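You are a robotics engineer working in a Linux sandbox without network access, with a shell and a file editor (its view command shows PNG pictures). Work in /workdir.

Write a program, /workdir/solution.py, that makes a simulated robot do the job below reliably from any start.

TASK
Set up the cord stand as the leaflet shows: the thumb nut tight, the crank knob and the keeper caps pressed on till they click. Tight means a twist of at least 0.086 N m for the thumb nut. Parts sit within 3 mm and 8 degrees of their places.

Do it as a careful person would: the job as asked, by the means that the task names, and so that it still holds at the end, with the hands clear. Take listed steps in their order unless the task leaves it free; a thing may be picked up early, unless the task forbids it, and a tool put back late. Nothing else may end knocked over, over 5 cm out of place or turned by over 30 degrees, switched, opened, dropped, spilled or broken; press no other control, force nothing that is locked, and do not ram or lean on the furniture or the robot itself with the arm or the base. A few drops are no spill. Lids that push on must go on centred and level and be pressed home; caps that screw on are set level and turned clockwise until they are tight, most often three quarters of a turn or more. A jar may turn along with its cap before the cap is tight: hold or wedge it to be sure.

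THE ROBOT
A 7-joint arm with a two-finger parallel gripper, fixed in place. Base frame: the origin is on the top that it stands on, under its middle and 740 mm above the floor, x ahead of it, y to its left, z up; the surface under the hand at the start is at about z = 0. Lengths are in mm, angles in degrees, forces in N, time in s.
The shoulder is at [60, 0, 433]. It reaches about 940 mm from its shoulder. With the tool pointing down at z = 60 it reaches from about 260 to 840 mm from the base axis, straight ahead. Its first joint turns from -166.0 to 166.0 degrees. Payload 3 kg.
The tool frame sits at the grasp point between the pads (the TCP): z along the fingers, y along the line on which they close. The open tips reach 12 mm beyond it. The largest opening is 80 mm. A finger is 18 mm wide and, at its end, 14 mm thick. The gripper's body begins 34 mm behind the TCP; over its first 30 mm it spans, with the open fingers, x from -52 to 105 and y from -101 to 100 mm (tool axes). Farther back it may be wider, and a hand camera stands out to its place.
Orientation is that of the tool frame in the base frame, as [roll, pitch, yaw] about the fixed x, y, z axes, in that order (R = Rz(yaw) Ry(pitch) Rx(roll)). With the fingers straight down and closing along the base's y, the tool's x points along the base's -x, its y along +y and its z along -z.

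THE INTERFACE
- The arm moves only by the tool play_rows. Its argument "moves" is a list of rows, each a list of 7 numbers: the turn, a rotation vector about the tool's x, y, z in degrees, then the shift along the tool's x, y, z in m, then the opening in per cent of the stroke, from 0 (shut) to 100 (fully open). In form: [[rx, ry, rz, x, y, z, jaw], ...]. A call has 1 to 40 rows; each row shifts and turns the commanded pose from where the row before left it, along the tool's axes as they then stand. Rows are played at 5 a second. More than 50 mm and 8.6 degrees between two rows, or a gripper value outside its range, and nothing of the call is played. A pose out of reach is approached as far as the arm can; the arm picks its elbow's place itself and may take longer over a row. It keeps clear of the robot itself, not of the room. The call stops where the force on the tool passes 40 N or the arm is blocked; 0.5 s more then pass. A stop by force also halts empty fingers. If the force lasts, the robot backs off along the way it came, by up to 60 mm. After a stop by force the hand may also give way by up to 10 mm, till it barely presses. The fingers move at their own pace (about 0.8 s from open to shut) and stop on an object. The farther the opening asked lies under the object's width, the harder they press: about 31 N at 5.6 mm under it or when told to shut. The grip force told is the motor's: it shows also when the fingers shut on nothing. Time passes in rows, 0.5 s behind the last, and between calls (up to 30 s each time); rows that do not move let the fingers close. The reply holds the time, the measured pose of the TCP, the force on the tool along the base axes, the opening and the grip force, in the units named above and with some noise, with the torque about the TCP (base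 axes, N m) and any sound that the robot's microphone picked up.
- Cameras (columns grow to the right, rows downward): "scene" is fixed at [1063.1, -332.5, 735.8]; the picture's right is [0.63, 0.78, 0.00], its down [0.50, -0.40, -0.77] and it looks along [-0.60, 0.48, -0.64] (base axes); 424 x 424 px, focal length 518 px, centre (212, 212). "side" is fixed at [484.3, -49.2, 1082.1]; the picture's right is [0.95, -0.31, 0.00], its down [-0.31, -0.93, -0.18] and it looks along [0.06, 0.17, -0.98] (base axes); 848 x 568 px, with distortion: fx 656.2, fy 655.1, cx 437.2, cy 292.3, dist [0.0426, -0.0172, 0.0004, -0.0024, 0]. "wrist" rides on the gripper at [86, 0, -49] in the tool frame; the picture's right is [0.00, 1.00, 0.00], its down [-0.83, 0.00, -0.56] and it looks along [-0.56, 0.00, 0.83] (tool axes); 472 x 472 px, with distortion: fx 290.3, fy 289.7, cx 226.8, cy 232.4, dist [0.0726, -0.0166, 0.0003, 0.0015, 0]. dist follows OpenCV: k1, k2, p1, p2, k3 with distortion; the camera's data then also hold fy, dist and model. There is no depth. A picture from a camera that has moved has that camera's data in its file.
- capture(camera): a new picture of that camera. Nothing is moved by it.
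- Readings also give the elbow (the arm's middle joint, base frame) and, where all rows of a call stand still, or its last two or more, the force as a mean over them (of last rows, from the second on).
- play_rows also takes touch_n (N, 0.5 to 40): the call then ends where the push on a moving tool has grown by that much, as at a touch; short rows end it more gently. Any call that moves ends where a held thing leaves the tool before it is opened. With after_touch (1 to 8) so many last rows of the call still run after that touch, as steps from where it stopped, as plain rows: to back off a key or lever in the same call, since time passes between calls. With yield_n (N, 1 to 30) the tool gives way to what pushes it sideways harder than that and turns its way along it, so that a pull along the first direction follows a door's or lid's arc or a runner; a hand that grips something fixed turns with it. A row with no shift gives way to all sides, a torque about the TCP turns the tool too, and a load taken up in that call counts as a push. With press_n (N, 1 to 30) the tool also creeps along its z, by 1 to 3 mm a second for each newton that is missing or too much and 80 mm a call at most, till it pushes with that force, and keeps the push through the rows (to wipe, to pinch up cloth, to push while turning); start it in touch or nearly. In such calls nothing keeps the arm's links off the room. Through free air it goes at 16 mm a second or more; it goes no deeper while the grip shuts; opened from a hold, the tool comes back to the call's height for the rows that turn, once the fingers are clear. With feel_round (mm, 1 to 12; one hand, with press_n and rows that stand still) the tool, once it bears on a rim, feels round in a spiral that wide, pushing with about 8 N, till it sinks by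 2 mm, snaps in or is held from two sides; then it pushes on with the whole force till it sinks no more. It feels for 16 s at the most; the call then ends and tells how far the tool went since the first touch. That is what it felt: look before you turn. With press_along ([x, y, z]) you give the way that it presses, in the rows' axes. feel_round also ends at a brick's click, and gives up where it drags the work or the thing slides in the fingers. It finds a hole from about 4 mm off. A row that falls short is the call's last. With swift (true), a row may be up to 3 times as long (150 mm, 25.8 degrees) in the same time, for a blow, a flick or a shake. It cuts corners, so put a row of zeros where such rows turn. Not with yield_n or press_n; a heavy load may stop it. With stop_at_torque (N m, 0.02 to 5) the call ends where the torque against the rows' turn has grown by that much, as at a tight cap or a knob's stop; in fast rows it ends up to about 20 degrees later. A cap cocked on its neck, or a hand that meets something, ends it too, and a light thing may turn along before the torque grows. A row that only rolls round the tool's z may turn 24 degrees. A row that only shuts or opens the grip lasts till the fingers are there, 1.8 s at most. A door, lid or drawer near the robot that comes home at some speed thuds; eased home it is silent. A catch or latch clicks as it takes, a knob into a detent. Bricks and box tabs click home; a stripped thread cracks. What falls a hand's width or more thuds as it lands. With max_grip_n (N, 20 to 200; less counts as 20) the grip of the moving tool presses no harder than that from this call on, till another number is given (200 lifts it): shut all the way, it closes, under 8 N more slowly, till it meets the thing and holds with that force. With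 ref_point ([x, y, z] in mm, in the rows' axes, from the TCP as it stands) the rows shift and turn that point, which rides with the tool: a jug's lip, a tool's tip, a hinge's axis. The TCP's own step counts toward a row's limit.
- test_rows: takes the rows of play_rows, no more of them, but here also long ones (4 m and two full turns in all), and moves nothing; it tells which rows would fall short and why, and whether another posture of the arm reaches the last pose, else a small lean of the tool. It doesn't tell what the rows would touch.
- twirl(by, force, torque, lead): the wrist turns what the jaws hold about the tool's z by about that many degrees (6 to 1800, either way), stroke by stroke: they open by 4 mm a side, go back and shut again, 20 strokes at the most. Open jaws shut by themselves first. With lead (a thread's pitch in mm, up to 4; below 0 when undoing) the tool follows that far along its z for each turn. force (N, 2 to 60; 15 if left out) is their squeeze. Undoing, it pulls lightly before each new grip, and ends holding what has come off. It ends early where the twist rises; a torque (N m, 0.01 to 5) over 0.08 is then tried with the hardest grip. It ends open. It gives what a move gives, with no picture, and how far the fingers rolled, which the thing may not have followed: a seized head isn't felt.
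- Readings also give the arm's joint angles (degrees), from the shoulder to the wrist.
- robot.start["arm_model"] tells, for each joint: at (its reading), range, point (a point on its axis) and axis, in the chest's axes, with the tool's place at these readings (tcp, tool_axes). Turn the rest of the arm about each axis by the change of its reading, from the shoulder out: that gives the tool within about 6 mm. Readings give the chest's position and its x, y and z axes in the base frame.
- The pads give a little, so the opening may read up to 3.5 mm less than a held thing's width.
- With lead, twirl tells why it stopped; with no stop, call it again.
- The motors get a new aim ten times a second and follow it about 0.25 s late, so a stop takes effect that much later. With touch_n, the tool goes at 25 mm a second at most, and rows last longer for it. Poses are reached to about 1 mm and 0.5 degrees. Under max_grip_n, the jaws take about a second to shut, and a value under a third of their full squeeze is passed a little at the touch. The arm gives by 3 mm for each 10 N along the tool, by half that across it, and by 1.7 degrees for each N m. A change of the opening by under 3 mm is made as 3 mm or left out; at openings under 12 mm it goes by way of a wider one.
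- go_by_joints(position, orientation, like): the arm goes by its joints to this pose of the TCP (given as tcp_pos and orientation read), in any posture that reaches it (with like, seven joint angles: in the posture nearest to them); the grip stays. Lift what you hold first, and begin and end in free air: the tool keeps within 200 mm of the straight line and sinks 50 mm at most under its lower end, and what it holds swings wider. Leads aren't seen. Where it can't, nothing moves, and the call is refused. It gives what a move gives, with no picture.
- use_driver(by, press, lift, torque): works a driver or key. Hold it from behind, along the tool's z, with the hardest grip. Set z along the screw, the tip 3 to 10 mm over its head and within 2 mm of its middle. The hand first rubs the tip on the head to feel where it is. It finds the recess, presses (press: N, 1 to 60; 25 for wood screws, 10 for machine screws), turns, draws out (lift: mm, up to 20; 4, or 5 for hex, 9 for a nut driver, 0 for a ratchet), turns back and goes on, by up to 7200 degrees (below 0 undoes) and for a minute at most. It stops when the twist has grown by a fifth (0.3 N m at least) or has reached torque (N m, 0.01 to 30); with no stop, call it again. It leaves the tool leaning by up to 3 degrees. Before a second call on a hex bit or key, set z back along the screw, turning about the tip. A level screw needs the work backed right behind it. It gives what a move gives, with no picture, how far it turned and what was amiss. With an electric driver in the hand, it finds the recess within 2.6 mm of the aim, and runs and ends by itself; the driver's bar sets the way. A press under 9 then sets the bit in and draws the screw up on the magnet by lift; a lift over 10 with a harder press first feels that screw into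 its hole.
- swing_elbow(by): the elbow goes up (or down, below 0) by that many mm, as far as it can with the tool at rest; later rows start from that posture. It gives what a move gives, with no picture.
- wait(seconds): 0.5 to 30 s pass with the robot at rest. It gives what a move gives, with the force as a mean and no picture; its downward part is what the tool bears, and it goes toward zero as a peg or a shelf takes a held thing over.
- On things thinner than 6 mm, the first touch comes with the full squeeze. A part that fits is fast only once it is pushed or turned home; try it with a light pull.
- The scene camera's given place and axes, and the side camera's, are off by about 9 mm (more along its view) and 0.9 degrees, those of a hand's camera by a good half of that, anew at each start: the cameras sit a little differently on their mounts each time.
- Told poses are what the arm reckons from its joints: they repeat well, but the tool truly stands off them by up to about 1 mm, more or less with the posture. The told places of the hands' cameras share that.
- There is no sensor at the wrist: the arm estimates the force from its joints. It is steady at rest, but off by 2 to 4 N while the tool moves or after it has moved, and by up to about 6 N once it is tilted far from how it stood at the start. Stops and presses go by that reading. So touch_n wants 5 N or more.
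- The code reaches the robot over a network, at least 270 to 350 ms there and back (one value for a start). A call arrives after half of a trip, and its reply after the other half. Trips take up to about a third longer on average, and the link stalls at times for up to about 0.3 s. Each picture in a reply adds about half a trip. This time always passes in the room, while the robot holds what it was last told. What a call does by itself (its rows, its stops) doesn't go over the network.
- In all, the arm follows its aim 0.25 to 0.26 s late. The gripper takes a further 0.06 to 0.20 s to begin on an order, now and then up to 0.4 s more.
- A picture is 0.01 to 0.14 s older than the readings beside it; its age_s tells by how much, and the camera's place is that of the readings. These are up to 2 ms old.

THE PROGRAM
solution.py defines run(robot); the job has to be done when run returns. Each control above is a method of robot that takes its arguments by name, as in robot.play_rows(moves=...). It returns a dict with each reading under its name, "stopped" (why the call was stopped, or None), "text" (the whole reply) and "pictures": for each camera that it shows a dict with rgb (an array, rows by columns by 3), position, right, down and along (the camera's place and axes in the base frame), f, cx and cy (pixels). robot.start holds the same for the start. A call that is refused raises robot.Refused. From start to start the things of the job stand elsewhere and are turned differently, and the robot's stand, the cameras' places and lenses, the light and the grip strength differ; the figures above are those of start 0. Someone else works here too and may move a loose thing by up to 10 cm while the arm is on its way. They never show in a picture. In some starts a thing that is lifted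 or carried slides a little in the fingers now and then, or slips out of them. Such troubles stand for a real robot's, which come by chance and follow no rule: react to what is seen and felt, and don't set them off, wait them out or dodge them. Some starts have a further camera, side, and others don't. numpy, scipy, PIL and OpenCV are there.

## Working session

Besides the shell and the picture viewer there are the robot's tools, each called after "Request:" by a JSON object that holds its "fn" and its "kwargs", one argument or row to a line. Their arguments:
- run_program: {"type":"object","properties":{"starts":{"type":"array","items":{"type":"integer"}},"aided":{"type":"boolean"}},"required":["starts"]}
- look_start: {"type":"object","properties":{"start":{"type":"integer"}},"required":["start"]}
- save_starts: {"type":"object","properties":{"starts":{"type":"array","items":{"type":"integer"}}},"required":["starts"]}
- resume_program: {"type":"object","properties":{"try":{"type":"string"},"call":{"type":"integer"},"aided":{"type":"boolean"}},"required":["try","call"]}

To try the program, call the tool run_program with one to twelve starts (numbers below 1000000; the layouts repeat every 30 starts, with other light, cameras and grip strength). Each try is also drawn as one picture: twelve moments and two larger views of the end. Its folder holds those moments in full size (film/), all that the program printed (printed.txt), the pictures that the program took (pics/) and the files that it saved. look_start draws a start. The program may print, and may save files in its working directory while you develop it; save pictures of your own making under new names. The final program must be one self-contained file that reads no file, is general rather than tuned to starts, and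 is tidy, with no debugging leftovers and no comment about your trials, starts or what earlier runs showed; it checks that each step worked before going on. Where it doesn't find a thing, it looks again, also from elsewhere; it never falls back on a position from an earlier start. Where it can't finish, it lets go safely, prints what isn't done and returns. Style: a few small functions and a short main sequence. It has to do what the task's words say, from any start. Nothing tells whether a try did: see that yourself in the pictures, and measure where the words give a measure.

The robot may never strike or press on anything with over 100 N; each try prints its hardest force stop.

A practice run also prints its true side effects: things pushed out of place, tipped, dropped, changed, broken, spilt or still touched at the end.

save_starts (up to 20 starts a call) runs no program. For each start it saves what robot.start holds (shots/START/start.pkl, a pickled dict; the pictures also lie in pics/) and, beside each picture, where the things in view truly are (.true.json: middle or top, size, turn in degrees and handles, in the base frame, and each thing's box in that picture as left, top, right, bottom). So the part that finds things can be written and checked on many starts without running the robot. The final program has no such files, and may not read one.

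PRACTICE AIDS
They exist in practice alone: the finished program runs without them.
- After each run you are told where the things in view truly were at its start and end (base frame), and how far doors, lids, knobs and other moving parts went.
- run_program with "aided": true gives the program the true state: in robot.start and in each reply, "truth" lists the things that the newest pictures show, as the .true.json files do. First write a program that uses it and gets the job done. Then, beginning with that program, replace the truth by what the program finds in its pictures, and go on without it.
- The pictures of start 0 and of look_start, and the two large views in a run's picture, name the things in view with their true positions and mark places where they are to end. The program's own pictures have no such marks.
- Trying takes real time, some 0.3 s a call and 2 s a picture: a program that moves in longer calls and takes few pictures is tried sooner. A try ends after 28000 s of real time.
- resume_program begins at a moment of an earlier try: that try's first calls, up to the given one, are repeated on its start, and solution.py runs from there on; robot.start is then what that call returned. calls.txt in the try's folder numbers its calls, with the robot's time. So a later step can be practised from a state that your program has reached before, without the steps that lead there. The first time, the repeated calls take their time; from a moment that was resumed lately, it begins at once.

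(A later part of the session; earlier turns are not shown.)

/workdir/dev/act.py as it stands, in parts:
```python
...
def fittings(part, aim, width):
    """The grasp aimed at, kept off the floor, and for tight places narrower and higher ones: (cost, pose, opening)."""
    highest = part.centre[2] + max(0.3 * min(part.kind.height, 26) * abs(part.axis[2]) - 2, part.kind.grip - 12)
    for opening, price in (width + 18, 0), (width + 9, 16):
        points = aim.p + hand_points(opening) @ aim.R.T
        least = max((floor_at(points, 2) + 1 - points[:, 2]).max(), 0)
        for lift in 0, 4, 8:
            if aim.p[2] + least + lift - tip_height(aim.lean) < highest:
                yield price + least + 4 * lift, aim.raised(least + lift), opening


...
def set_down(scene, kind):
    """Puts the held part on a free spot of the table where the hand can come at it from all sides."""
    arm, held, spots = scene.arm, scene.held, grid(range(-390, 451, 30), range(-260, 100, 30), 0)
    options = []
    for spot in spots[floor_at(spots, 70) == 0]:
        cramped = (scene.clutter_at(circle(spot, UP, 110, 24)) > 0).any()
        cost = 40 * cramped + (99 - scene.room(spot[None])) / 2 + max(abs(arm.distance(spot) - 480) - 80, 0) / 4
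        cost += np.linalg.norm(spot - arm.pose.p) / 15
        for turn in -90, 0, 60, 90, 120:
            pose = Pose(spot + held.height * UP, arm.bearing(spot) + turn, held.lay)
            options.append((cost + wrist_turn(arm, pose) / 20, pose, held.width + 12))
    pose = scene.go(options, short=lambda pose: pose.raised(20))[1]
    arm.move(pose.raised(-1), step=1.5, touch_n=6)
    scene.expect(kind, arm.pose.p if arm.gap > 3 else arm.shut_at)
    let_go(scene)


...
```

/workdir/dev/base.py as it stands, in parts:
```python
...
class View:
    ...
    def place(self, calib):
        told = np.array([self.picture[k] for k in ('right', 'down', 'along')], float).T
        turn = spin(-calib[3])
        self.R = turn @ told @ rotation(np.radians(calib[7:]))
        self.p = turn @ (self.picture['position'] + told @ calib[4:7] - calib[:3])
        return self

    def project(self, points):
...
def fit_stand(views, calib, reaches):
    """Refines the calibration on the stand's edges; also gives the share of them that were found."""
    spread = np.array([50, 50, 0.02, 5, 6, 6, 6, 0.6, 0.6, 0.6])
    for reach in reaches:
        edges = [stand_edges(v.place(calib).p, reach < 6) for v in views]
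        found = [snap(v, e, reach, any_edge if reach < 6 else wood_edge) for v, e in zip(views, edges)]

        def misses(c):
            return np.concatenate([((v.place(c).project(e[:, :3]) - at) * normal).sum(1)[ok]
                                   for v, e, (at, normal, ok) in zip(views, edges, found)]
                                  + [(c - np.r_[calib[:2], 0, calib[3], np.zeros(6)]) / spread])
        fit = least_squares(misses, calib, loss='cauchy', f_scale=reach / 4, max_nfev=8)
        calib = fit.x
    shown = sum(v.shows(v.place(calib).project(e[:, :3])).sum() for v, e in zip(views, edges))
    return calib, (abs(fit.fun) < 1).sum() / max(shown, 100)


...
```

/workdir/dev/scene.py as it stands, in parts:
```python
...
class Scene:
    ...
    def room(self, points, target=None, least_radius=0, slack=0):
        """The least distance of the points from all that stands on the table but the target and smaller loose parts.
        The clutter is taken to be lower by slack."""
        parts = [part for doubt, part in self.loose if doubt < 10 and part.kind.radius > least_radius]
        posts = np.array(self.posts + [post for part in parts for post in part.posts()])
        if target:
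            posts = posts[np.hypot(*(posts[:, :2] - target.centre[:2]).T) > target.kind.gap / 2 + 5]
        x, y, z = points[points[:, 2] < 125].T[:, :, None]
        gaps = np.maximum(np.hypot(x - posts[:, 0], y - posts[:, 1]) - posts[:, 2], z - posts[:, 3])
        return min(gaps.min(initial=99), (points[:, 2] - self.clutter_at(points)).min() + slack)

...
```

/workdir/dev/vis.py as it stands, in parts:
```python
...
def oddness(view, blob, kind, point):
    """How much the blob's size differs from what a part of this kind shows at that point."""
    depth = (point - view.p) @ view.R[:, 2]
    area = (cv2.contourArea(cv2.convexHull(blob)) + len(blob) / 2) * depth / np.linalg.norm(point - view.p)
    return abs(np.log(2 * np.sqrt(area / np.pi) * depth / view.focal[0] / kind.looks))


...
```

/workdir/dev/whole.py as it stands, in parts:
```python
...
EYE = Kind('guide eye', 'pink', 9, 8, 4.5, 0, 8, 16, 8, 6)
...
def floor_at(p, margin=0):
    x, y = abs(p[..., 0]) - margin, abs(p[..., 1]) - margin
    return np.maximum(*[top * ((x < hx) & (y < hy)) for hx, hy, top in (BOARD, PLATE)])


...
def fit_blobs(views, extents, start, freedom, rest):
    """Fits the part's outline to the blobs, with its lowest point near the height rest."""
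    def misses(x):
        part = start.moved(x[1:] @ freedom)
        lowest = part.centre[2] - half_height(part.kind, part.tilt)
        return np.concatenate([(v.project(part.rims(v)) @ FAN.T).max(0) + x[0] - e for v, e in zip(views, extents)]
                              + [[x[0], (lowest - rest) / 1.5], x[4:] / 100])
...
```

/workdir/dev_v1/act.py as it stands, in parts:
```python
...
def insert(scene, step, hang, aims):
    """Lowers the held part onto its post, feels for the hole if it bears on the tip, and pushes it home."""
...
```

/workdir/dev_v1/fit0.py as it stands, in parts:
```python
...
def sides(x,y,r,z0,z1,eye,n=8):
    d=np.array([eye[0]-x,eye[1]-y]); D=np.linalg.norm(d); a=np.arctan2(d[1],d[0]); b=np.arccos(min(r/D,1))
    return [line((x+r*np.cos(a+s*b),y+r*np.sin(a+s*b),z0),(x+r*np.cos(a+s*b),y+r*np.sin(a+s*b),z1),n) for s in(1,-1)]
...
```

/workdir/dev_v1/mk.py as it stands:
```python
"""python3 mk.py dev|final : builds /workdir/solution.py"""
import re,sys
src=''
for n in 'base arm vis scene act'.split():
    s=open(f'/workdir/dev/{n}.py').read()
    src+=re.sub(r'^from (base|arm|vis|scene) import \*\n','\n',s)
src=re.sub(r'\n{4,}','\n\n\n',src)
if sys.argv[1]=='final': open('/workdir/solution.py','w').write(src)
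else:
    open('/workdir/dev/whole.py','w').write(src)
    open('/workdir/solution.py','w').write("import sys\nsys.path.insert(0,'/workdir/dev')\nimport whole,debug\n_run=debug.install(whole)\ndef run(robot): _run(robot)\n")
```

```bash
cd /workdir/dev; sed -i 's/points\[points\[:, 2\] < 125\]/points[points[:, 2] < 125 + self.arm.load]/' scene.py; sed -i 's/    depth = (point - view.p) @ view.R\[:, 2\]/    depth = max((point - view.p) @ view.R[:, 2], 1)/' vis.py; for s in 7 11; do echo "== $s"; sed -n '/^> mount.*\(spring\|roller\|knob\)/,/^> mount.*spool/p' ../runs/036_start$s/log.txt | grep -E "^! mount|^> (take|mount)|  hyp|carry False|left the tool|NEW" | sed -E 's/ J \[[^]]*\]//; s/ \| c[^@]*@/ @/; s/ +/ /g' | cut -c1-150 | head -64; done
```

```text
== 7
> mount spring 61 [call 265]
 hyp c-8.2 m7.7 t50 @[312.9 -40.2 9.2] t50 az-177 truth d=[ 1.1 -0.5 -4.2] tilt 90 yaw 90
> take G(c77 P([307. -39.6 24.4] y153 l20) w12/30 lay-26 h22 False) d225 rel38 [call 286]
! mount TROUBLE the fingers did not find the part
> mount spring 61 [call 292]
 hyp c-8.1 m9.9 t90 @[312.5 -39.9 7.6] t90 az-179 truth d=[ 1.5 -0.8 -2.6] tilt 90 yaw 90
> take G(c109 P([312.5 -39.9 18.9] y-179 l-30) w12/30 lay-30 h19 False) d222 rel67 [call 339]
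 NEW spring [ -28.8 -259.4 5. ] 90 [call 355]
 hyp c-6.7 m12.7 t90 @[ -29.9 -259. 6.9] t90 az63 truth d=[ 1.1 -0.4 -1.9] tilt 90 yaw 152
> take G(c56 P([ -26.9 -252.9 18.4] y-117 l-35) w12/30 lay50 h16 False) d430 rel62 [call 370]
 NEW spring [ 5.1 -219.8 8. ] 0 [call 386]
 hyp c-12.3 m3.4 t0 @[ 4.8 -219.7 8.3] t0 az0 truth d=[ 0.3 -0. -0.3] tilt 0 yaw -143
> take G(c0 P([ 4.8 -219.7 13.5] y150 l0) w12/30 lay0 h14 True) d399 rel-27 [call 401]
> mount thumb nut 83 [call 425]
 hyp c-7.3 m8.1 t42 @[ -75.5 -127.8 9.8] t42 az-91 truth d=[ 0.6 -0.8 0.2] tilt 44 yaw 136
> take G(c34 P([ -75.6 -132.4 18.4] y-91 l40) w25/43 lay-2 h14 False) d491 rel102 [call 445]
 NEW nut [ -92.5 -202.8 7. ] 0 [call 461]
 hyp c-11.7 m2.9 t0 @[ -92.9 -201.9 5.8] t0 az0 truth d=[ 0.4 -0.9 1.2] tilt 0 yaw 95
> take G(c0 P([ -92.9 -201.9 13.5] y-105 l0) w25/43 lay0 h14 True) d498 rel80 [call 476]
> mount pinch roller 49 [call 503]
 hyp c-15.7 m3.2 t0 @[ 296.9 -178.5 4.6] t0 az0 truth d=[ 0.2 -0.8 2.4] tilt 0 yaw 118
> take G(c40 P([ 296.9 -178.5 17.1] y-60 l-30) w24/42 lay-30 h17 False) d124 rel151 [call 523]
 NEW roller [ 0.8 -201.4 7. ] 0 [call 539]
 hyp c-13.7 m3.3 t0 @[ -0.1 -200.7 6.6] t0 az0 truth d=[ 1. -0.7 0.4] tilt 0 yaw 112
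> take G(c0 P([ -0.1 -200.7 13.5] y150 l0) w24/42 lay0 h14 True) d406 rel-24 [call 554]
 #560 play_rows 12 t=1120 [436.9, 80.8, 91.5] F [0.7, -0.7, -0.3] gap 0.0 20.6 ['stopped in row 12: the held thing left the tool; the commanded pose i
! mount TROUBLE the fingers did not find the part
> mount pinch roller 49 [call 567]
 NEW roller [ 33.3 -91.1 16. ] 0 [call 573]
 hyp 
 hyp c-14.6 m4.8 t0 @[ 32.7 -90. 15.3] t0 az0 truth d=[ 0.6 -1. 0.7] tilt 0 yaw 141
> take G(c0 P([ 32.7 -90. 22.5] y90 l0) w24/42 lay0 h14 True) d401 rel-68 [call 603]
> mount measuring wheel 49 [call 627]
 hyp c-8.1 m5.7 t0 @[208. 65.2 14.4] t0 az0 truth d=[ 0.6 -0.6 6.6] tilt 0 yaw 0
> take G(c0 P([208. 65.2 34.5] y-179 l0) w24/42 lay0 h26 True) d365 rel59 [call 647]
> mount crank knob 61 [call 671]
 hyp c-12.6 m2.5 t94 @[ 321.6 -100. 5.8] t94 az-131 truth d=[ 0.2 -0.8 2.2] tilt 90 yaw -41
> take G(c112 P([ 321.6 -100. 20.9] y139 l50) w26/44 lay50 h20 False) d165 rel19 [call 707]
 NEW knob [ 0.1 -199.3 8. ] 90 [call 723]
 hyp c-15.9 m1.5 t90 @[ 0.2 -198.6 7.9] t90 az-36 truth d=[-0.1 -0.7 0.1] tilt 90 yaw 53
> take G(c87 P([ -5.4 -194.4 13.7] y144 l5) w16/34 lay5 h14 False) d411 rel-30 [call 738]
 NEW knob [ 7.9 -200. 8. ] 90 [call 754]
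 hyp c-16.5 m1.9 t90 @[ 7.4 -199.5 7.7] t90 az-6 truth d=[ 0.5 -0.4 0.3] tilt 90 yaw 84
> take G(c87 P([ 14.3 -200.3 13.7] y174 l-5) w16/34 lay-5 h14 False) d391 rel0 [call 769]
 #775 play_rows 8 t=1512 [435.4, 313.7, 57.2] F [-1.3, 0.2, 0.0] gap 0.0 20.6 ['stopped in row 6: the held thing left the tool; the commanded pose is 
 carry False P([-120. -200. 33.7] y175 l-5) d525 rel0 [40.0, 38.0, -0.0, 135.0, 1.0, 1.0, -1.0] stopped in row 6: the held thing left the tool; the co
 NEW knob [-158.3 -144.2 8. ] 90 [call 788]
 hyp 
 hyp c-13.9 m2.0 t90 @[-158.6 -143.2 7.8] t90 az8 truth d=[ 0.3 -0.9 0.2] tilt 90 yaw 98
> take G(c95 P([-158.6 -143.2 13. ] y-82 l0) w26/44 lay0 h13 False) d571 rel109 [call 818]
 NEW knob [-120.1 -230.4 8. ] 90 [call 834]
 hyp c-15.6 m2.3 t90 @[-121.1 -229.7 8. ] t90 az-32 truth d=[ 1. -0.8 0. ] tilt 90 yaw 59
> take G(c55 P([-115.1 -233.4 15.9] y148 l-30) w16/34 lay50 h22 False) d518 rel-31 [call 849]
! mount TROUBLE the part does not stay upright
> mount crank knob 61 [call 860]
 NEW knob [-113. -230.4 13. ] 0 [call 867]
 hyp c-23.7 m2.6 t0 @[-113.1 -229.9 12.6] t0 az0 truth d=[ 0.1 -0.6 0.4] tilt 0 yaw 133
> take G(c0 P([-113.1 -229.9 20. ] y-150 l0) w16/34 lay0 h20 True) d516 rel31 [call 898]
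> mount cord spool 23 [call 923]
== 11
> mount spring 61 [call 264]
 hyp c-12.5 m3.0 t0 @[407.1 -17.8 9.1] t0 az0 truth d=[ 0.3 1.8 -0. ] tilt 0 yaw 170
> take G(c37 P([407.1 -17.8 15.7] y90 l25) w12/30 lay25 h16 False) d224 rel1 [call 285]
 NEW spring [-150.5 -260.1 9.1] 0 [call 301]
 hyp c-11.9 m4.3 t0 @[-150.6 -260.5 8.1] t0 az0 truth d=[0.1 0.4 1. ] tilt 0 yaw -99
> take G(c0 P([-150.6 -260.5 13.5] y-120 l0) w12/30 lay0 h14 True) d553 rel58 [call 316]
> mount thumb nut 83 [call 340]
 hyp 
 hyp c-9.9 m4.1 t0 @[ 27. -178.2 6.2] t0 az0 truth d=[-0.1 0.9 1.9] tilt 0 yaw 70
> take G(c0 P([ 27. -178.2 13.5] y-90 l0) w25/43 lay0 h14 True) d381 rel100 [call 375]
> mount pinch roller 49 [call 402]
 hyp c-13.8 m3.5 t0 @[ 280. -116.1 14.8] t0 az0 truth d=[0.1 1.1 2.3] tilt 0 yaw 98
> take G(c37 P([ 280. -116.1 24.7] y-75 l-25) w24/42 lay-25 h16 False) d175 rel151 [call 429]
 NEW roller [-154. -260.8 8.1] 0 [call 445]
 hyp c-12.5 m4.5 t0 @[-153.6 -260.8 6.5] t0 az0 truth d=[-0.4 -0. 1.6] tilt 0 yaw 85
> take G(c0 P([-153.6 -260.8 13.5] y-135 l0) w24/42 lay0 h14 True) d556 rel43 [call 460]
> mount measuring wheel 49 [call 484]
 hyp c-8.2 m8.1 t0 @[208. 64.9 14.7] t0 az0 truth d=[-0. 1.1 7.4] tilt 0 yaw 0
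> take G(c0 P([208. 64.9 34.5] y-180 l0) w24/42 lay0 h26 True) d363 rel58 [call 504]
 #509 play_rows 8 t=1041 [414.2, -79.2, 65.4] F [-0.8, -0.2, -0.4] gap 0.0 28.1 ['stopped in row 5: the held thing left the tool; the commanded pose i
 carry False P([ 80. 20. 120.5] y-180 l0) d415 rel39 [-13.0, 31.0, 0.0, 155.0, 0.0, -6.0, -58.0] stopped in row 5: the held thing left the tool; the c
! mount TROUBLE the part has slipped
> mount measuring wheel 49 [call 516]
 hyp c-10.9 m5.8 t0 @[208.4 65.4 16.2] t0 az0 truth d=[-0.5 0.5 5.9] tilt 0 yaw 1
> take G(c4 P([208.4 65.4 34.5] y159 l0) w24/42 lay0 h26 True) d363 rel37 [call 537]
> mount crank knob 61 [call 561]
 hyp c-13.1 m3.2 t90 @[ 258. -171. 8.2] t90 az-98 truth d=[-0.5 0.8 0.9] tilt 90 yaw -98
> take G(c104 P([ 258. -171. 15.9] y-8 l-30) w26/44 lay-30 h16 False) d161 rel198 [call 599]
 NEW knob [-151.9 -262.9 9.1] 90 [call 615]
 hyp c-13.1 m2.7 t90 @[-152. -263.5 7.4] t90 az152 truth d=[0.1 0.6 1.7] tilt 90 yaw -118
> take G(c51 P([-158.2 -260.2 15.6] y152 l50) w16/34 lay-35 h21 False) d561 rel-30 [call 630]
 NEW knob [-123.6 -203.5 14.1] 0 [call 646]
 hyp c-21.5 m3.5 t0 @[-123.2 -203.8 12.5] t0 az0 truth d=[-0.4 0.2 1.6] tilt 0 yaw 53
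> take G(c0 P([-123.2 -203.8 20. ] y-150 l0) w16/34 lay0 h20 True) d527 rel34 [call 661]
 #667 play_rows 18 t=1339 [484.5, 230.4, 74.3] F [-1.0, -0.3, 0.4] gap 0.0 28.3 ['stops so far: 1, the hardest at 40 N', 'stopped in row 6: the held t
 carry False P([108. 20.5 104. ] y-180 l0) d394 rel42 [29.0, 35.0, -0.0, 135.0, 2.0, 10.0, -38.0] stopped in row 6: the held thing left the tool; the 
 NEW knob [-135.7 -175.9 9.1] 90 [call 672]
! mount TROUBLE the part has slipped
> mount crank knob 61 [call 674]
 hyp 
 hyp c-13.4 m3.1 t90 @[-135.3 -176.1 7.6] t90 az15 truth d=[-0.4 0.1 1.5] tilt 90 yaw -75
> take G(c103 P([-135.3 -176.1 15.7] y-75 l25) w26/44 lay25 h16 False) d542 rel112 [call 725]
 NEW knob [-120.8 -260.1 9.1] 90 [call 741]
 hyp c-15.1 m3.2 t90 @[-120.9 -260.1 7.6] t90 az2 truth d=[ 0.1 -0. 1.5] tilt 90 yaw -88
> take G(c85 P([-113.9 -259.8 13. ] y-178 l0) w16/34 lay-0 h13 False) d517 rel0 [call 756]
 NEW knob [-156.8 -260.8 9.1] 90 [call 772]
 hyp c-14.2 m2.0 t90 @[-156.9 -261.1 7.7] t90 az2 truth d=[0. 0.3 1.4] tilt 90 yaw -88
> take G(c87 P([-149.9 -260.9 13.7] y-178 l-5) w16/34 lay-5 h14 False) d553 rel0 [call 787]
 hyp c-14.5 m1.8 t90 @[-157.1 -262. 7.9] t90 az1 truth d=[-0.4 0.5 1.1] tilt 90 yaw -89
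> take G(c85 P([-150.1 -261.8 13. ] y1 l0) w16/34 lay0 h13 False) d553 rel179 [call 818]
 NEW knob [-149.1 -224.7 9.1] 90 [call 834]
 hyp c-15.8 m2.2 t90 @[-148.1 -224.8 7.6] t90 az-120 truth d=[-0.9 0.1 1.5] tilt 90 yaw 149
> take G(c81 P([-151.7 -230.9 15.6] y-135 l50) w16/34 lay-35 h21 False) d554 rel46 [call 849]
! mount TROUBLE the part does not stay upright
> mount crank knob 61 [call 860]
 NEW knob [-152.6 -265. 14.1] 0 [call 867]
 hyp c-22.6 m3.4 t0 @[-152.9 -265.5 12.7] t0 az0 truth d=[0.3 0.5 1.4] tilt 0 yaw -106
> take G(c0 P([-152.9 -265.5 20. ] y-120 l0) w16/34 lay0 h20 True) d556 rel58 [call 958]
> mount cord spool 23 [call 983]
```

```bash
cd /workdir/dev; for r in 035 036; do f=../runs/${r}_start11/log.txt; n=$(grep -n -m1 "stops so far" $f | cut -d: -f1); sed -n "$((n-7)),$((n+3))p" $f | sed -E 's/ J \[[^]]*\]//' | cut -c1-330; echo; done; grep -B3 -A12 "^> mount measuring" ../runs/036_start26/log.txt | grep -c .; grep -B12 "wheel\|did not find" ../runs/036_start26/log.txt | grep -E "take|left the|TROUBLE|carry" | cut -c1-200 | head
```

```text
   #755 play_rows 9  t=1514 [325.2, 213.0, 170.0] F [-0.4, 0.8, -2.2] gap 80.1 0.2 
   #756 go_by_joints 0  t=1519 [377.2, 122.9, 171.1] F [-0.3, -0.3, 0.8] gap 80.1 0.1 
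   #757 play_rows 1  t=1520 [377.1, 123.0, 171.1] F [0.0, -0.3, 0.6] gap 44.0 0.1 
   #759 play_rows 8  t=1523 [229.3, 65.6, 53.1] F [0.5, -0.1, 0.9] gap 44.0 0.0 
> take G(c104 P([ 258.2 -170.9   15.9] y-8 l-30) w26/44 lay-30 h16 False) d161 rel198 [call 759]
  cover 0.83 crank knob@[ 258.2 -170.9    8. ] t90 az-98 truth d=[-0.7  0.9  1.3] tilt 90 yaw -98
   #761 play_rows 7 {'touch_n': 12} t=1526 [218.2, 56.8, 27.9] F [-0.6, -1.4, -0.7] gap 44.0 0.0 
   #762 play_rows 6 {'touch_n': 12} t=1528 [212.0, 52.5, 14.9] F [-0.6, -0.5, -0.8] gap 44.0 0.1 ['stops so far: 1, the hardest at 40 N', 'stopped in row 6: the force on the tool passed its limit at 40 N (the readings are from after the stop); the commanded pose is now the measured one']
   #763 play_rows 1  t=1530 [212.0, 52.5, 14.9] F [-0.4, -0.4, -0.6] gap 25.3 36.4 ['stops so far: 1, the hardest at 40 N']
   #764 play_rows 2  t=1531 [211.2, 51.7, 24.4] F [0.0, -0.6, -0.7] gap 25.3 35.9 ['stops so far: 1, the hardest at 40 N']
  inhand [('crank knob', array([ 3.7, -0.4,  6.4]), 90)] tcp err [ 0.8 -0.2 -0.2]

   #595 play_rows 9  t=1198 [326.5, 212.0, 170.8] F [-0.9, -1.7, 0.2] gap 80.1 0.0 
   #596 go_by_joints 0  t=1202 [377.3, 123.0, 170.6] F [-1.5, 0.0, 0.5] gap 80.1 0.0 
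   #597 play_rows 1  t=1204 [377.3, 123.0, 170.5] F [-1.4, -0.2, 0.6] gap 44.0 0.0 
   #599 play_rows 8  t=1206 [229.8, 66.3, 53.3] F [-1.0, -1.6, 0.1] gap 44.0 0.1 
> take G(c104 P([ 258.  -171.    15.9] y-8 l-30) w26/44 lay-30 h16 False) d161 rel198 [call 599]
  cover 0.85 crank knob@[ 258. -171.    8.] t90 az-98 truth d=[-0.5  0.8  1.1] tilt 90 yaw -98
   #601 play_rows 7 {'touch_n': 12} t=1209 [218.3, 56.8, 27.5] F [-0.6, 0.3, 0.3] gap 44.0 0.0 
   #602 play_rows 7 {'touch_n': 12} t=1212 [212.4, 52.2, 15.0] F [-0.8, -1.3, 0.8] gap 44.0 0.0 ['stops so far: 1, the hardest at 40 N', 'stopped in row 7: the force on the tool passed its limit at 40 N (the readings are from after the stop); the commanded pose is now the measured one']
   #603 play_rows 1  t=1213 [212.4, 52.2, 14.9] F [-0.7, -1.6, 0.8] gap 25.3 36.1 ['stops so far: 1, the hardest at 40 N']
> set_down  crank knob [call 603]
   #604 play_rows 4  t=1215 [212.5, 52.3, 47.3] F [-0.7, -0.7, 0.5] gap 25.3 35.7 ['stops so far: 1, the hardest at 40 N']

0
> take G(c0 P([207.9  65.3  34.5] y-179 l0) w24/42 lay0 h26 True) d324 rel54 [call 490]
! take TROUBLE the fingers did not find the part
! mount TROUBLE the fingers did not find the part
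> take G(c0 P([258.6  58.4  34.5] y-180 l0) w24/42 lay0 h26 True) d290 rel61 [call 517]
  carry True P([ 80.   20.  120.5] y-180 l0) d387 rel33 [72.0, 33.0, -46.0, 148.0, 73.0, 24.0, -85.0] 
```

```bash
cd /workdir/dev; grep -H "^calib" ../runs/0{29,30,35,36}_*/log.txt | sed 's/.*runs.//; s/.log.txt:calib//'
```

```text
029_start2 [515.72, 183.33, -0.0, 225.0, 0.89, -0.73, 1.33, 0.15, -0.36, -0.18]
029_start4 [515.11, 184.57, -0.01, 225.09, 1.62, 4.96, -1.09, -0.19, -0.58, 0.16]
029_start7 [516.88, 113.09, -0.0, 225.01, -1.42, 4.0, -3.6, -0.14, -0.46, 0.12]
029_start9 [373.5, -27.94, -0.0, 224.95, 4.07, 1.19, -0.77, 0.38, 0.0, -0.16]
030_start11 [515.35, 113.72, -1.57, 225.0, 2.51, 3.65, 2.23, -0.1, 0.26, 0.16]
030_start12 [515.42, 183.94, -0.0, 224.95, 6.64, 2.53, -0.12, -0.64, 0.14, -0.49]
030_start17 [504.64, 235.79, -0.0, 0.02, -1.72, 3.64, 8.97, -0.07, -0.34, -0.16]
030_start23 [285.83, -455.86, -0.28, 269.92, 2.42, -2.2, -2.22, 0.2, -0.08, -0.18]
030_start26 [481.29, 148.39, -0.0, 225.02, 4.96, -1.16, -2.09, 0.31, -0.19, -0.31]
030_start7 [516.77, 113.11, -1.17, 224.99, -1.13, 3.36, -2.54, -0.14, -0.51, 0.13]
035_start10 [516.11, 185.54, -0.0, 225.12, -4.47, 5.11, -4.23, 0.64, 0.18, 0.36]
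035_start11 [515.4, 113.7, -1.31, 224.97, 2.67, 3.72, 1.96, -0.12, 0.23, 0.18]
035_start12 [515.38, 183.9, -0.0, 224.98, 6.39, 2.58, -0.05, -0.62, 0.19, -0.5]
035_start17 [504.67, 235.76, -0.0, 0.01, -1.71, 3.74, 9.0, -0.05, -0.36, -0.15]
035_start24 [445.6, -283.87, -0.0, 180.09, -3.95, -4.13, -13.23, 0.24, 1.13, -0.41]
035_start7 [516.87, 113.06, -0.0, 224.97, -1.39, 4.05, -3.66, -0.12, -0.48, 0.15]
036_start11 [515.42, 113.66, -1.09, 224.98, 2.71, 3.91, 1.83, -0.11, 0.24, 0.17]
036_start24 [445.58, -283.78, -1.13, 180.06, -3.75, -4.74, -12.22, 0.22, 1.1, -0.4]
036_start26 [481.33, 148.43, -0.77, 225.0, 5.06, -1.48, -1.39, 0.31, -0.19, -0.3]
036_start7 [516.91, 113.11, -0.0, 224.97, -1.4, 3.95, -3.57, -0.14, -0.47, 0.16]
```

```bash
cd /workdir/dev; cat > ed.py <<'EOF'
def sub(f,*pairs):
    s=open(f).read()
    for a,b in pairs:
        assert s.count(a)==1,(f,a,s.count(a))
        s=s.replace(a,b)
    open(f,'w').write(s)
EOF
grep -n "calib" base.py arm.py scene.py act.py debug.py | grep -v "self.calib)\|calib):" | cut -c1-170
```

```text
base.py:83:    """A picture with its camera. calib: the stand's x, y, z, yaw and six errors of the camera mount."""
base.py:91:        self.place(calib)
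base.py:95:        turn = spin(-calib[3])
base.py:96:        self.R = turn @ told @ rotation(np.radians(calib[7:]))
base.py:97:        self.p = turn @ (self.picture['position'] + told @ calib[4:7] - calib[:3])
base.py:226:def fit_stand(views, calib, reaches):
base.py:227:    """Refines the calibration on the stand's edges; also gives the share of them that were found."""
base.py:230:        edges = [stand_edges(v.place(calib).p, reach < 6) for v in views]
base.py:236:                                  + [(c - np.r_[calib[:2], 0, calib[3], np.zeros(6)]) / spread])
base.py:237:        fit = least_squares(misses, calib, loss='cauchy', f_scale=reach / 4, max_nfev=8)
base.py:238:        calib = fit.x
base.py:239:    shown = sum(v.shows(v.place(calib).project(e[:, :3])).sum() for v, e in zip(views, edges))
base.py:240:    return calib, (abs(fit.fun) < 1).sum() / max(shown, 100)
arm.py:45:        self.set_calib(np.zeros(10))
arm.py:48:        self.calib, self.turn = np.array(calib, float), spin(calib[3])
arm.py:49:        self.pivot = ([60, 0, 0] - self.calib[:3]) @ self.turn
arm.py:56:        return Pose((self.reply['tcp_pos'] - self.calib[:3]) @ self.turn, yaw, lean)
arm.py:68:        return self.turn @ pose.p + self.calib[:3], (self.turn @ pose.R).T
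arm.py:79:        guess = [wrap(bearing + self.calib[3]), 20, 5, 130, 0, 40, wrap(bearing - pose.yaw, -225)]
arm.py:102:            bearing = wrap(self.bearing(pose.p), -180 - self.calib[3])
scene.py:141:        rough = find_board(View(arm.robot.start['pictures']['scene'], arm.calib))
scene.py:145:            calib, share = fit_stand([view], np.r_[x, y, 0, yaw, np.zeros(6)], (12, 8))
scene.py:147:                calib[3] += 180 * (lettering([view]) < 0)
scene.py:148:                arm.set_calib(calib)
scene.py:157:        self.arm.set_calib(fit_stand(views, self.arm.calib, (20, 12, 8, 5, 3, 2))[0])
scene.py:159:        calib, share = fit_stand(views, self.arm.calib, (4, 2, 1.5))
scene.py:162:        self.arm.set_calib(calib)
debug.py:6:    def loc(p): a=S['scene'].arm; return (np.array(p)-a.calib[:3])@a.turn
debug.py:11:        return f"truth d={loc(t['centre'])-near} tilt {t.get('tilt')} yaw {M.wrap(t.get('yaw',0)-S['scene'].arm.calib[3]):.0f}"
debug.py:39:        log('calib',np.round(sc.arm.calib,2).tolist()); log('loose',[f'{d:.1f} '+fmt(p) for d,p in sc.loose])
debug.py:110:            if S.get('scene') is not None: pickle.dump(dict(calib=S['scene'].arm.calib,balance=S['scene'].balance,hyp=S.get('hyp'),nogo=S.get('nogo'),clutter
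```

```bash
cd /workdir/dev; python3 - <<'EOF'
from ed import sub
sub('base.py',
("spread = np.array([50, 50, 0.02, 5, 6, 6, 6, 0.6, 0.6, 0.6])","spread = np.array([50, 50, 5, 6, 6, 6, 0.6, 0.6, 0.6])   # of all but z, which stays 0"),
('''        def misses(c):
            return np.concatenate([((v.place(c).project(e[:, :3]) - at) * normal).sum(1)[ok]
''','''        def misses(x):
            return np.concatenate([((v.place(np.insert(x, 2, 0)).project(e[:, :3]) - at) * normal).sum(1)[ok]
'''),
("+ [(c - np.r_[calib[:2], 0, calib[3], np.zeros(6)]) / spread])","+ [(x - np.r_[calib[[0, 1, 3]], np.zeros(6)]) / spread])"),
("least_squares(misses, calib, loss","least_squares(misses, np.delete(calib, 2), loss"),
("        calib = fit.x\n","        calib = np.insert(fit.x, 2, 0)\n"))
sub('act.py',
("floor_at(points, 2) + 1 - points","floor_at(points, 2) + 1.5 - points"),
('''where the hand can come at it from all sides."""''','''where the hand can come at it from all sides.
    A lying part is laid across the arm's reach, since the hand leans best to the sides."""'''),
("    options = []\n    for spot in spots","    by_ends, options = kind is not EYE and held.width != kind.gap, []\n    for spot in spots"),
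("        for turn in -90, 0, 60, 90, 120:\n","        for turn in (-20, 0, 20, 180) if by_ends else (-90, 70, 90, 110):\n"))
EOF
python3 mk.py dev
```

```text
undefined: set() lines 1248 longest 126
eye [(0, 0, 0, 44, 8), (51, 50, -40, 40, 18), (44, 50, -32, 45, 8)]
```

Request:
{"fn": "run_program", "kwargs": {
  "starts": [7,11,24,26],
  "aided": true
}}

```text
start 7: the program ran to its end; ended at 2410 s after 1291 calls; force stops 0; side effects: none; picture: runs/037_start7/film.png
truly, at the start (base frame, mm): cord spool middle [737.0, 269.0, 37.0], turned -135.0 degrees; guide eye middle [689.0, 308.0, 33.0], turned -45.0 degrees; tension disc middle [376.0, 2.0, 19.0], turned -135.0 degrees; cord spool middle [692.0, 198.0, 37.0], turned -135.0 degrees; guide eye middle [640.0, 258.0, 33.0], turned -45.0 degrees; tension disc middle [337.0, -37.0, 19.0], turned -135.0 degrees; tension spring middle [266.0, -80.0, 5.0], turned -45.0 degrees; measuring wheel middle [415.0, -80.0, 21.0], turned -135.0 degrees; pinch roller middle [180.0, 30.0, 7.0], turned -17.0 degrees; thumb nut middle [479.0, 257.0, 10.0], turned 0.0 degrees; crank knob middle [218.0, -43.0, 8.0], turned -176.0 degrees; keeper cap middle [670.0, 500.0, 8.0], turned -170.0 degrees; keeper cap middle [683.0, 397.0, 8.0], turned 13.0 degrees; keeper cap middle [383.0, 143.0, 17.0], turned -116.0 degrees
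truly, at the end (base frame, mm): cord spool middle [613.0, 156.0, 51.0], turned -135.0 degrees; guide eye middle [566.0, 120.0, 47.0], turned -135.0 degrees; tension disc middle [516.0, 112.0, 52.0], turned -134.0 degrees; cord spool middle [560.0, 210.0, 51.0], turned -15.0 degrees; guide eye middle [524.0, 163.0, 47.0], turned 45.0 degrees; tension disc middle [516.0, 112.0, 58.0], turned -134.0 degrees; tension spring middle [516.0, 112.0, 69.0], turned -53.0 degrees; measuring wheel middle [475.0, 43.0, 61.0], turned -133.0 degrees; pinch roller middle [436.0, 81.0, 56.0], turned -63.0 degrees; thumb nut middle [515.0, 112.0, 83.0], turned -100.0 degrees; crank knob middle [456.0, 22.0, 74.0], turned -32.0 degrees; keeper cap middle [474.0, 43.0, 81.0], turned -135.0 degrees; keeper cap middle [559.0, 210.0, 88.0], turned 28.0 degrees; keeper cap middle [613.0, 156.0, 88.0], turned -25.0 degrees; cord stand base middle [517.0, 113.0, 51.0], turned -135.0 degrees; cord stand parts board middle [517.0, 113.0, 10.0], turned -135.0 degrees
crank knob: the fingers did not get down to the part
crank knob: the fingers did not get down to the part
crank knob: the fingers did not get down to the part
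crank knob: the part has slipped
The cord stand is set up.

start 11: the program ran to its end; ended at 2194 s after 1143 calls; force stops 0; side effects: none; picture: runs/037_start11/film.png
truly, at the start (base frame, mm): cord spool middle [830.0, 229.0, 33.0], turned -151.0 degrees; guide eye middle [689.0, 308.0, 33.0], turned -45.0 degrees; tension disc middle [376.0, 2.0, 19.0], turned -135.0 degrees; cord spool middle [671.0, 81.0, 34.0], turned 55.0 degrees; guide eye middle [640.0, 258.0, 33.0], turned -45.0 degrees; tension disc middle [337.0, -37.0, 19.0], turned -135.0 degrees; tension spring middle [216.0, -163.0, 8.0], turned 35.0 degrees; measuring wheel middle [415.0, -80.0, 21.0], turned -135.0 degrees; pinch roller middle [236.0, -3.0, 16.0], turned -37.0 degrees; thumb nut middle [371.0, 220.0, 7.0], turned -65.0 degrees; crank knob middle [213.0, 52.0, 8.0], turned 127.0 degrees; keeper cap middle [564.0, 435.0, 8.0], turned -31.0 degrees; keeper cap middle [558.0, 372.0, 8.0], turned -86.0 degrees; keeper cap middle [374.0, 285.0, 8.0], turned 177.0 degrees; cord stand base middle [516.0, 113.0, 51.0], turned -135.0 degrees; cord stand parts board middle [516.0, 113.0, 10.0], turned -135.0 degrees
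truly, at the end (base frame, mm): cord spool middle [559.0, 210.0, 51.0], turned 99.0 degrees; guide eye middle [566.0, 121.0, 47.0], turned -135.0 degrees; tension disc middle [515.0, 112.0, 52.0], turned -150.0 degrees; cord spool middle [612.0, 156.0, 51.0], turned -173.0 degrees; guide eye middle [524.0, 163.0, 47.0], turned 45.0 degrees; tension disc middle [514.0, 112.0, 58.0], turned -135.0 degrees; tension spring middle [514.0, 112.0, 69.0], turned 94.0 degrees; measuring wheel middle [474.0, 43.0, 61.0], turned -135.0 degrees; pinch roller middle [435.0, 81.0, 56.0], turned -101.0 degrees; thumb nut middle [515.0, 112.0, 83.0], turned -128.0 degrees; crank knob middle [454.0, 23.0, 74.0], turned -129.0 degrees; keeper cap middle [474.0, 43.0, 81.0], turned -46.0 degrees; keeper cap middle [559.0, 210.0, 88.0], turned -55.0 degrees; keeper cap middle [613.0, 156.0, 88.0], turned -168.0 degrees; cord stand base middle [516.0, 114.0, 51.0], turned -135.0 degrees; cord stand parts board middle [516.0, 114.0, 10.0], turned -135.0 degrees
measuring wheel: the part has slipped
The cord stand is set up.

start 24: the program crashed; ended at 51 s after 38 calls; force stops 0; side effects: none; picture: runs/037_start24/film.png
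truly, at the start (base frame, mm): cord spool middle [719.0, -420.0, 33.0], turned -96.0 degrees; guide eye middle [705.0, -270.0, 33.0], turned -90.0 degrees; tension disc middle [267.0, -265.0, 19.0], turned -180.0 degrees; cord spool middle [626.0, -326.0, 37.0], turned -67.0 degrees; guide eye middle [635.0, -270.0, 33.0], turned -90.0 degrees; tension disc middle [212.0, -265.0, 19.0], turned -180.0 degrees; tension spring middle [126.0, -213.0, 8.0], turned 148.0 degrees; measuring wheel middle [237.0, -350.0, 21.0], turned -180.0 degrees; pinch roller middle [218.0, -166.0, 16.0], turned -11.0 degrees; thumb nut middle [395.0, -114.0, 7.0], turned -129.0 degrees; crank knob middle [211.0, -225.0, 17.0], turned -28.0 degrees; keeper cap middle [669.0, -123.0, 8.0], turned 118.0 degrees; keeper cap middle [749.0, -9.0, 8.0], turned -69.0 degrees; keeper cap middle [632.0, -46.0, 8.0], turned 57.0 degrees; cord stand base middle [445.0, -285.0, 51.0], turned -180.0 degrees; cord stand parts board middle [445.0, -285.0, 10.0], turned -180.0 degrees
truly, at the end (base frame, mm): cord spool middle [719.0, -420.0, 33.0], turned -96.0 degrees; guide eye middle [705.0, -270.0, 33.0], turned -90.0 degrees; tension disc middle [267.0, -265.0, 19.0], turned -180.0 degrees; cord spool middle [626.0, -326.0, 37.0], turned -67.0 degrees; guide eye middle [635.0, -270.0, 33.0], turned -90.0 degrees; tension disc middle [212.0, -265.0, 19.0], turned -180.0 degrees; tension spring middle [126.0, -213.0, 8.0], turned 148.0 degrees; measuring wheel middle [237.0, -350.0, 21.0], turned -180.0 degrees; pinch roller middle [218.0, -166.0, 16.0], turned -11.0 degrees; thumb nut middle [395.0, -114.0, 7.0], turned -129.0 degrees; crank knob middle [211.0, -225.0, 17.0], turned -28.0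 degrees; keeper cap middle [669.0, -123.0, 8.0], turned 118.0 degrees; keeper cap middle [749.0, -9.0, 8.0], turned -69.0 degrees; keeper cap middle [632.0, -46.0, 8.0], turned 57.0 degrees; cord stand base middle [445.0, -285.0, 51.0], turned -180.0 degrees; cord stand parts board middle [445.0, -285.0, 10.0], turned -180.0 degrees
ne 88, in _run_code
  File "solution.py", line 5, in run
    def run(robot): _run(robot)
                    ~~~~^^^^^^^
  File "/workdir/dev/debug.py", line 106, in run
    try: M.run(S['spy'])
         ~~~~~^^^^^^^^^^
  File "/workdir/dev/whole.py", line 1241, in run
    scene.explore()
    ~~~~~~~~~~~~~^^
  File "/workdir/dev/debug.py", line 29, in g
    try: r=f(*a,**k)
           ~^^^^^^^^
  File "/workdir/dev/whole.py", line 914, in explore
    views += self.survey()
             ~~~~~~~~~~~^^
  File "/workdir/dev/debug.py", line 29, in g
    try: r=f(*a,**k)
           ~^^^^^^^^
  File "/workdir/dev/whole.py", line 882, in survey
    return [self.look_at(np.array([x, y, 0.0]), 200, turn) for y, xs in rows for x in xs]
            ~~~~~~~~~~~~^^^^^^^^^^^^^^^^^^^^^^^^^^^^^^^^^^
  File "/workdir/dev/whole.py", line 852, in look_at
    self.go(option(swing, tip) for swing in range(-180, 180, 20) for tip in range(-10, 51, 10))
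    ~~~~~~~^^^^^^^^^^^^^^^^^^^^^^^^^^^^^^^^^^^^^^^^^^^^^^^^^^^^^^^^^^^^^^^^^^^^^^^^^^^^^^^^^^^^
  File "/workdir/dev/debug.py", line 76, in go2
    try: return go(sc,options,target,**k)
                ~~^^^^^^^^^^^^^^^^^^^^^^^
  File "/workdir/dev/debug.py", line 29, in g
    try: r=f(*a,**k)
           ~^^^^^^^^
  File "/workdir/dev/whole.py", line 834, in go
    elif self.held and self.carry(short(pose)) and arm.reaches(pose) or arm.travel(short(pose), pose, opening):
                                                                        ~~~~~~~~~~^^^^^^^^^^^^^^^^^^^^^^^^^^^^
  File "/workdir/dev/debug.py", line 29, in g
    try: r=f(*a,**k)
           ~^^^^^^^^
  File "/workdir/dev/whole.py", line 448, in travel
    return self.reaches(hover, goal, last) and self.move(hover, goal)
           ~~~~~~~~~~~~^^^^^^^^^^^^^^^^^^^
  File "/workdir/dev/whole.py", line 400, in reaches
    return 'would fall short' not in self.robot.test_rows(moves=self.rows([*poses, *self.way_up(poses[-1])], 50)[:40])
                                     ~~~~~~~~~~~~~~~~~~~~^^^^^^^^^^^^^^^^^^^^^^^^^^^^^^^^^^^^^^^^^^^^^^^^^^^^^^^^^^^^^
  File "/workdir/dev/spy.py", line 15, in call
    r=f(**kw); s.n+=1
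           ~~~~~~~~~~~~^^
Refused: the rows must be a list of 1 to 40 entries

start 26: the program ran to its end; ended at 2555 s after 1322 calls; force stops 0; side effects: none; picture: runs/037_start26/film.png
truly, at the start (base frame, mm): cord spool middle [761.0, 291.0, 37.0], turned -67.0 degrees; guide eye middle [654.0, 343.0, 33.0], turned -45.0 degrees; tension disc middle [341.0, 37.0, 19.0], turned -135.0 degrees; cord spool middle [703.0, 166.0, 32.0], turned -42.0 degrees; guide eye middle [605.0, 293.0, 33.0], turned -45.0 degrees; tension disc middle [302.0, -2.0, 19.0], turned -135.0 degrees; tension spring middle [260.0, 47.0, 17.0], turned -53.0 degrees; measuring wheel middle [380.0, -45.0, 21.0], turned -135.0 degrees; pinch roller middle [207.0, 64.0, 7.0], turned 21.0 degrees; thumb nut middle [403.0, 338.0, 7.0], turned -88.0 degrees; crank knob middle [211.0, -71.0, 8.0], turned 12.0 degrees; keeper cap middle [520.0, 490.0, 8.0], turned -148.0 degrees; keeper cap middle [692.0, 341.0, 17.0], turned 54.0 degrees; keeper cap middle [486.0, 389.0, 8.0], turned 124.0 degrees; cord stand base middle [481.0, 148.0, 51.0], turned -135.0 degrees; cord stand parts board middle [481.0, 148.0, 10.0], turned -135.0 degrees
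truly, at the end (base frame, mm): cord spool middle [578.0, 191.0, 51.0], turned -67.0 degrees; guide eye middle [531.0, 155.0, 47.0], turned 45.0 degrees; tension disc middle [480.0, 146.0, 52.0], turned -105.0 degrees; cord spool middle [524.0, 245.0, 51.0], turned 163.0 degrees; guide eye middle [489.0, 198.0, 47.0], turned 45.0 degrees; tension disc middle [481.0, 147.0, 58.0], turned -120.0 degrees; tension spring middle [480.0, 147.0, 69.0], turned -125.0 degrees; measuring wheel middle [439.0, 78.0, 61.0], turned -134.0 degrees; pinch roller middle [401.0, 116.0, 56.0], turned 7.0 degrees; thumb nut middle [480.0, 147.0, 83.0], turned -138.0 degrees; crank knob middle [420.0, 58.0, 74.0], turned 38.0 degrees; keeper cap middle [439.0, 78.0, 81.0], turned -133.0 degrees; keeper cap middle [578.0, 191.0, 88.0], turned 113.0 degrees; keeper cap middle [524.0, 245.0, 88.0], turned 110.0 degrees; cord stand base middle [481.0, 148.0, 51.0], turned -135.0 degrees; cord stand parts board middle [481.0, 148.0, 10.0], turned -135.0 degrees
crank knob: the part does not stay upright
crank knob: the part is no longer there
crank knob: the part does not stay upright
The cord stand is set up.
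```

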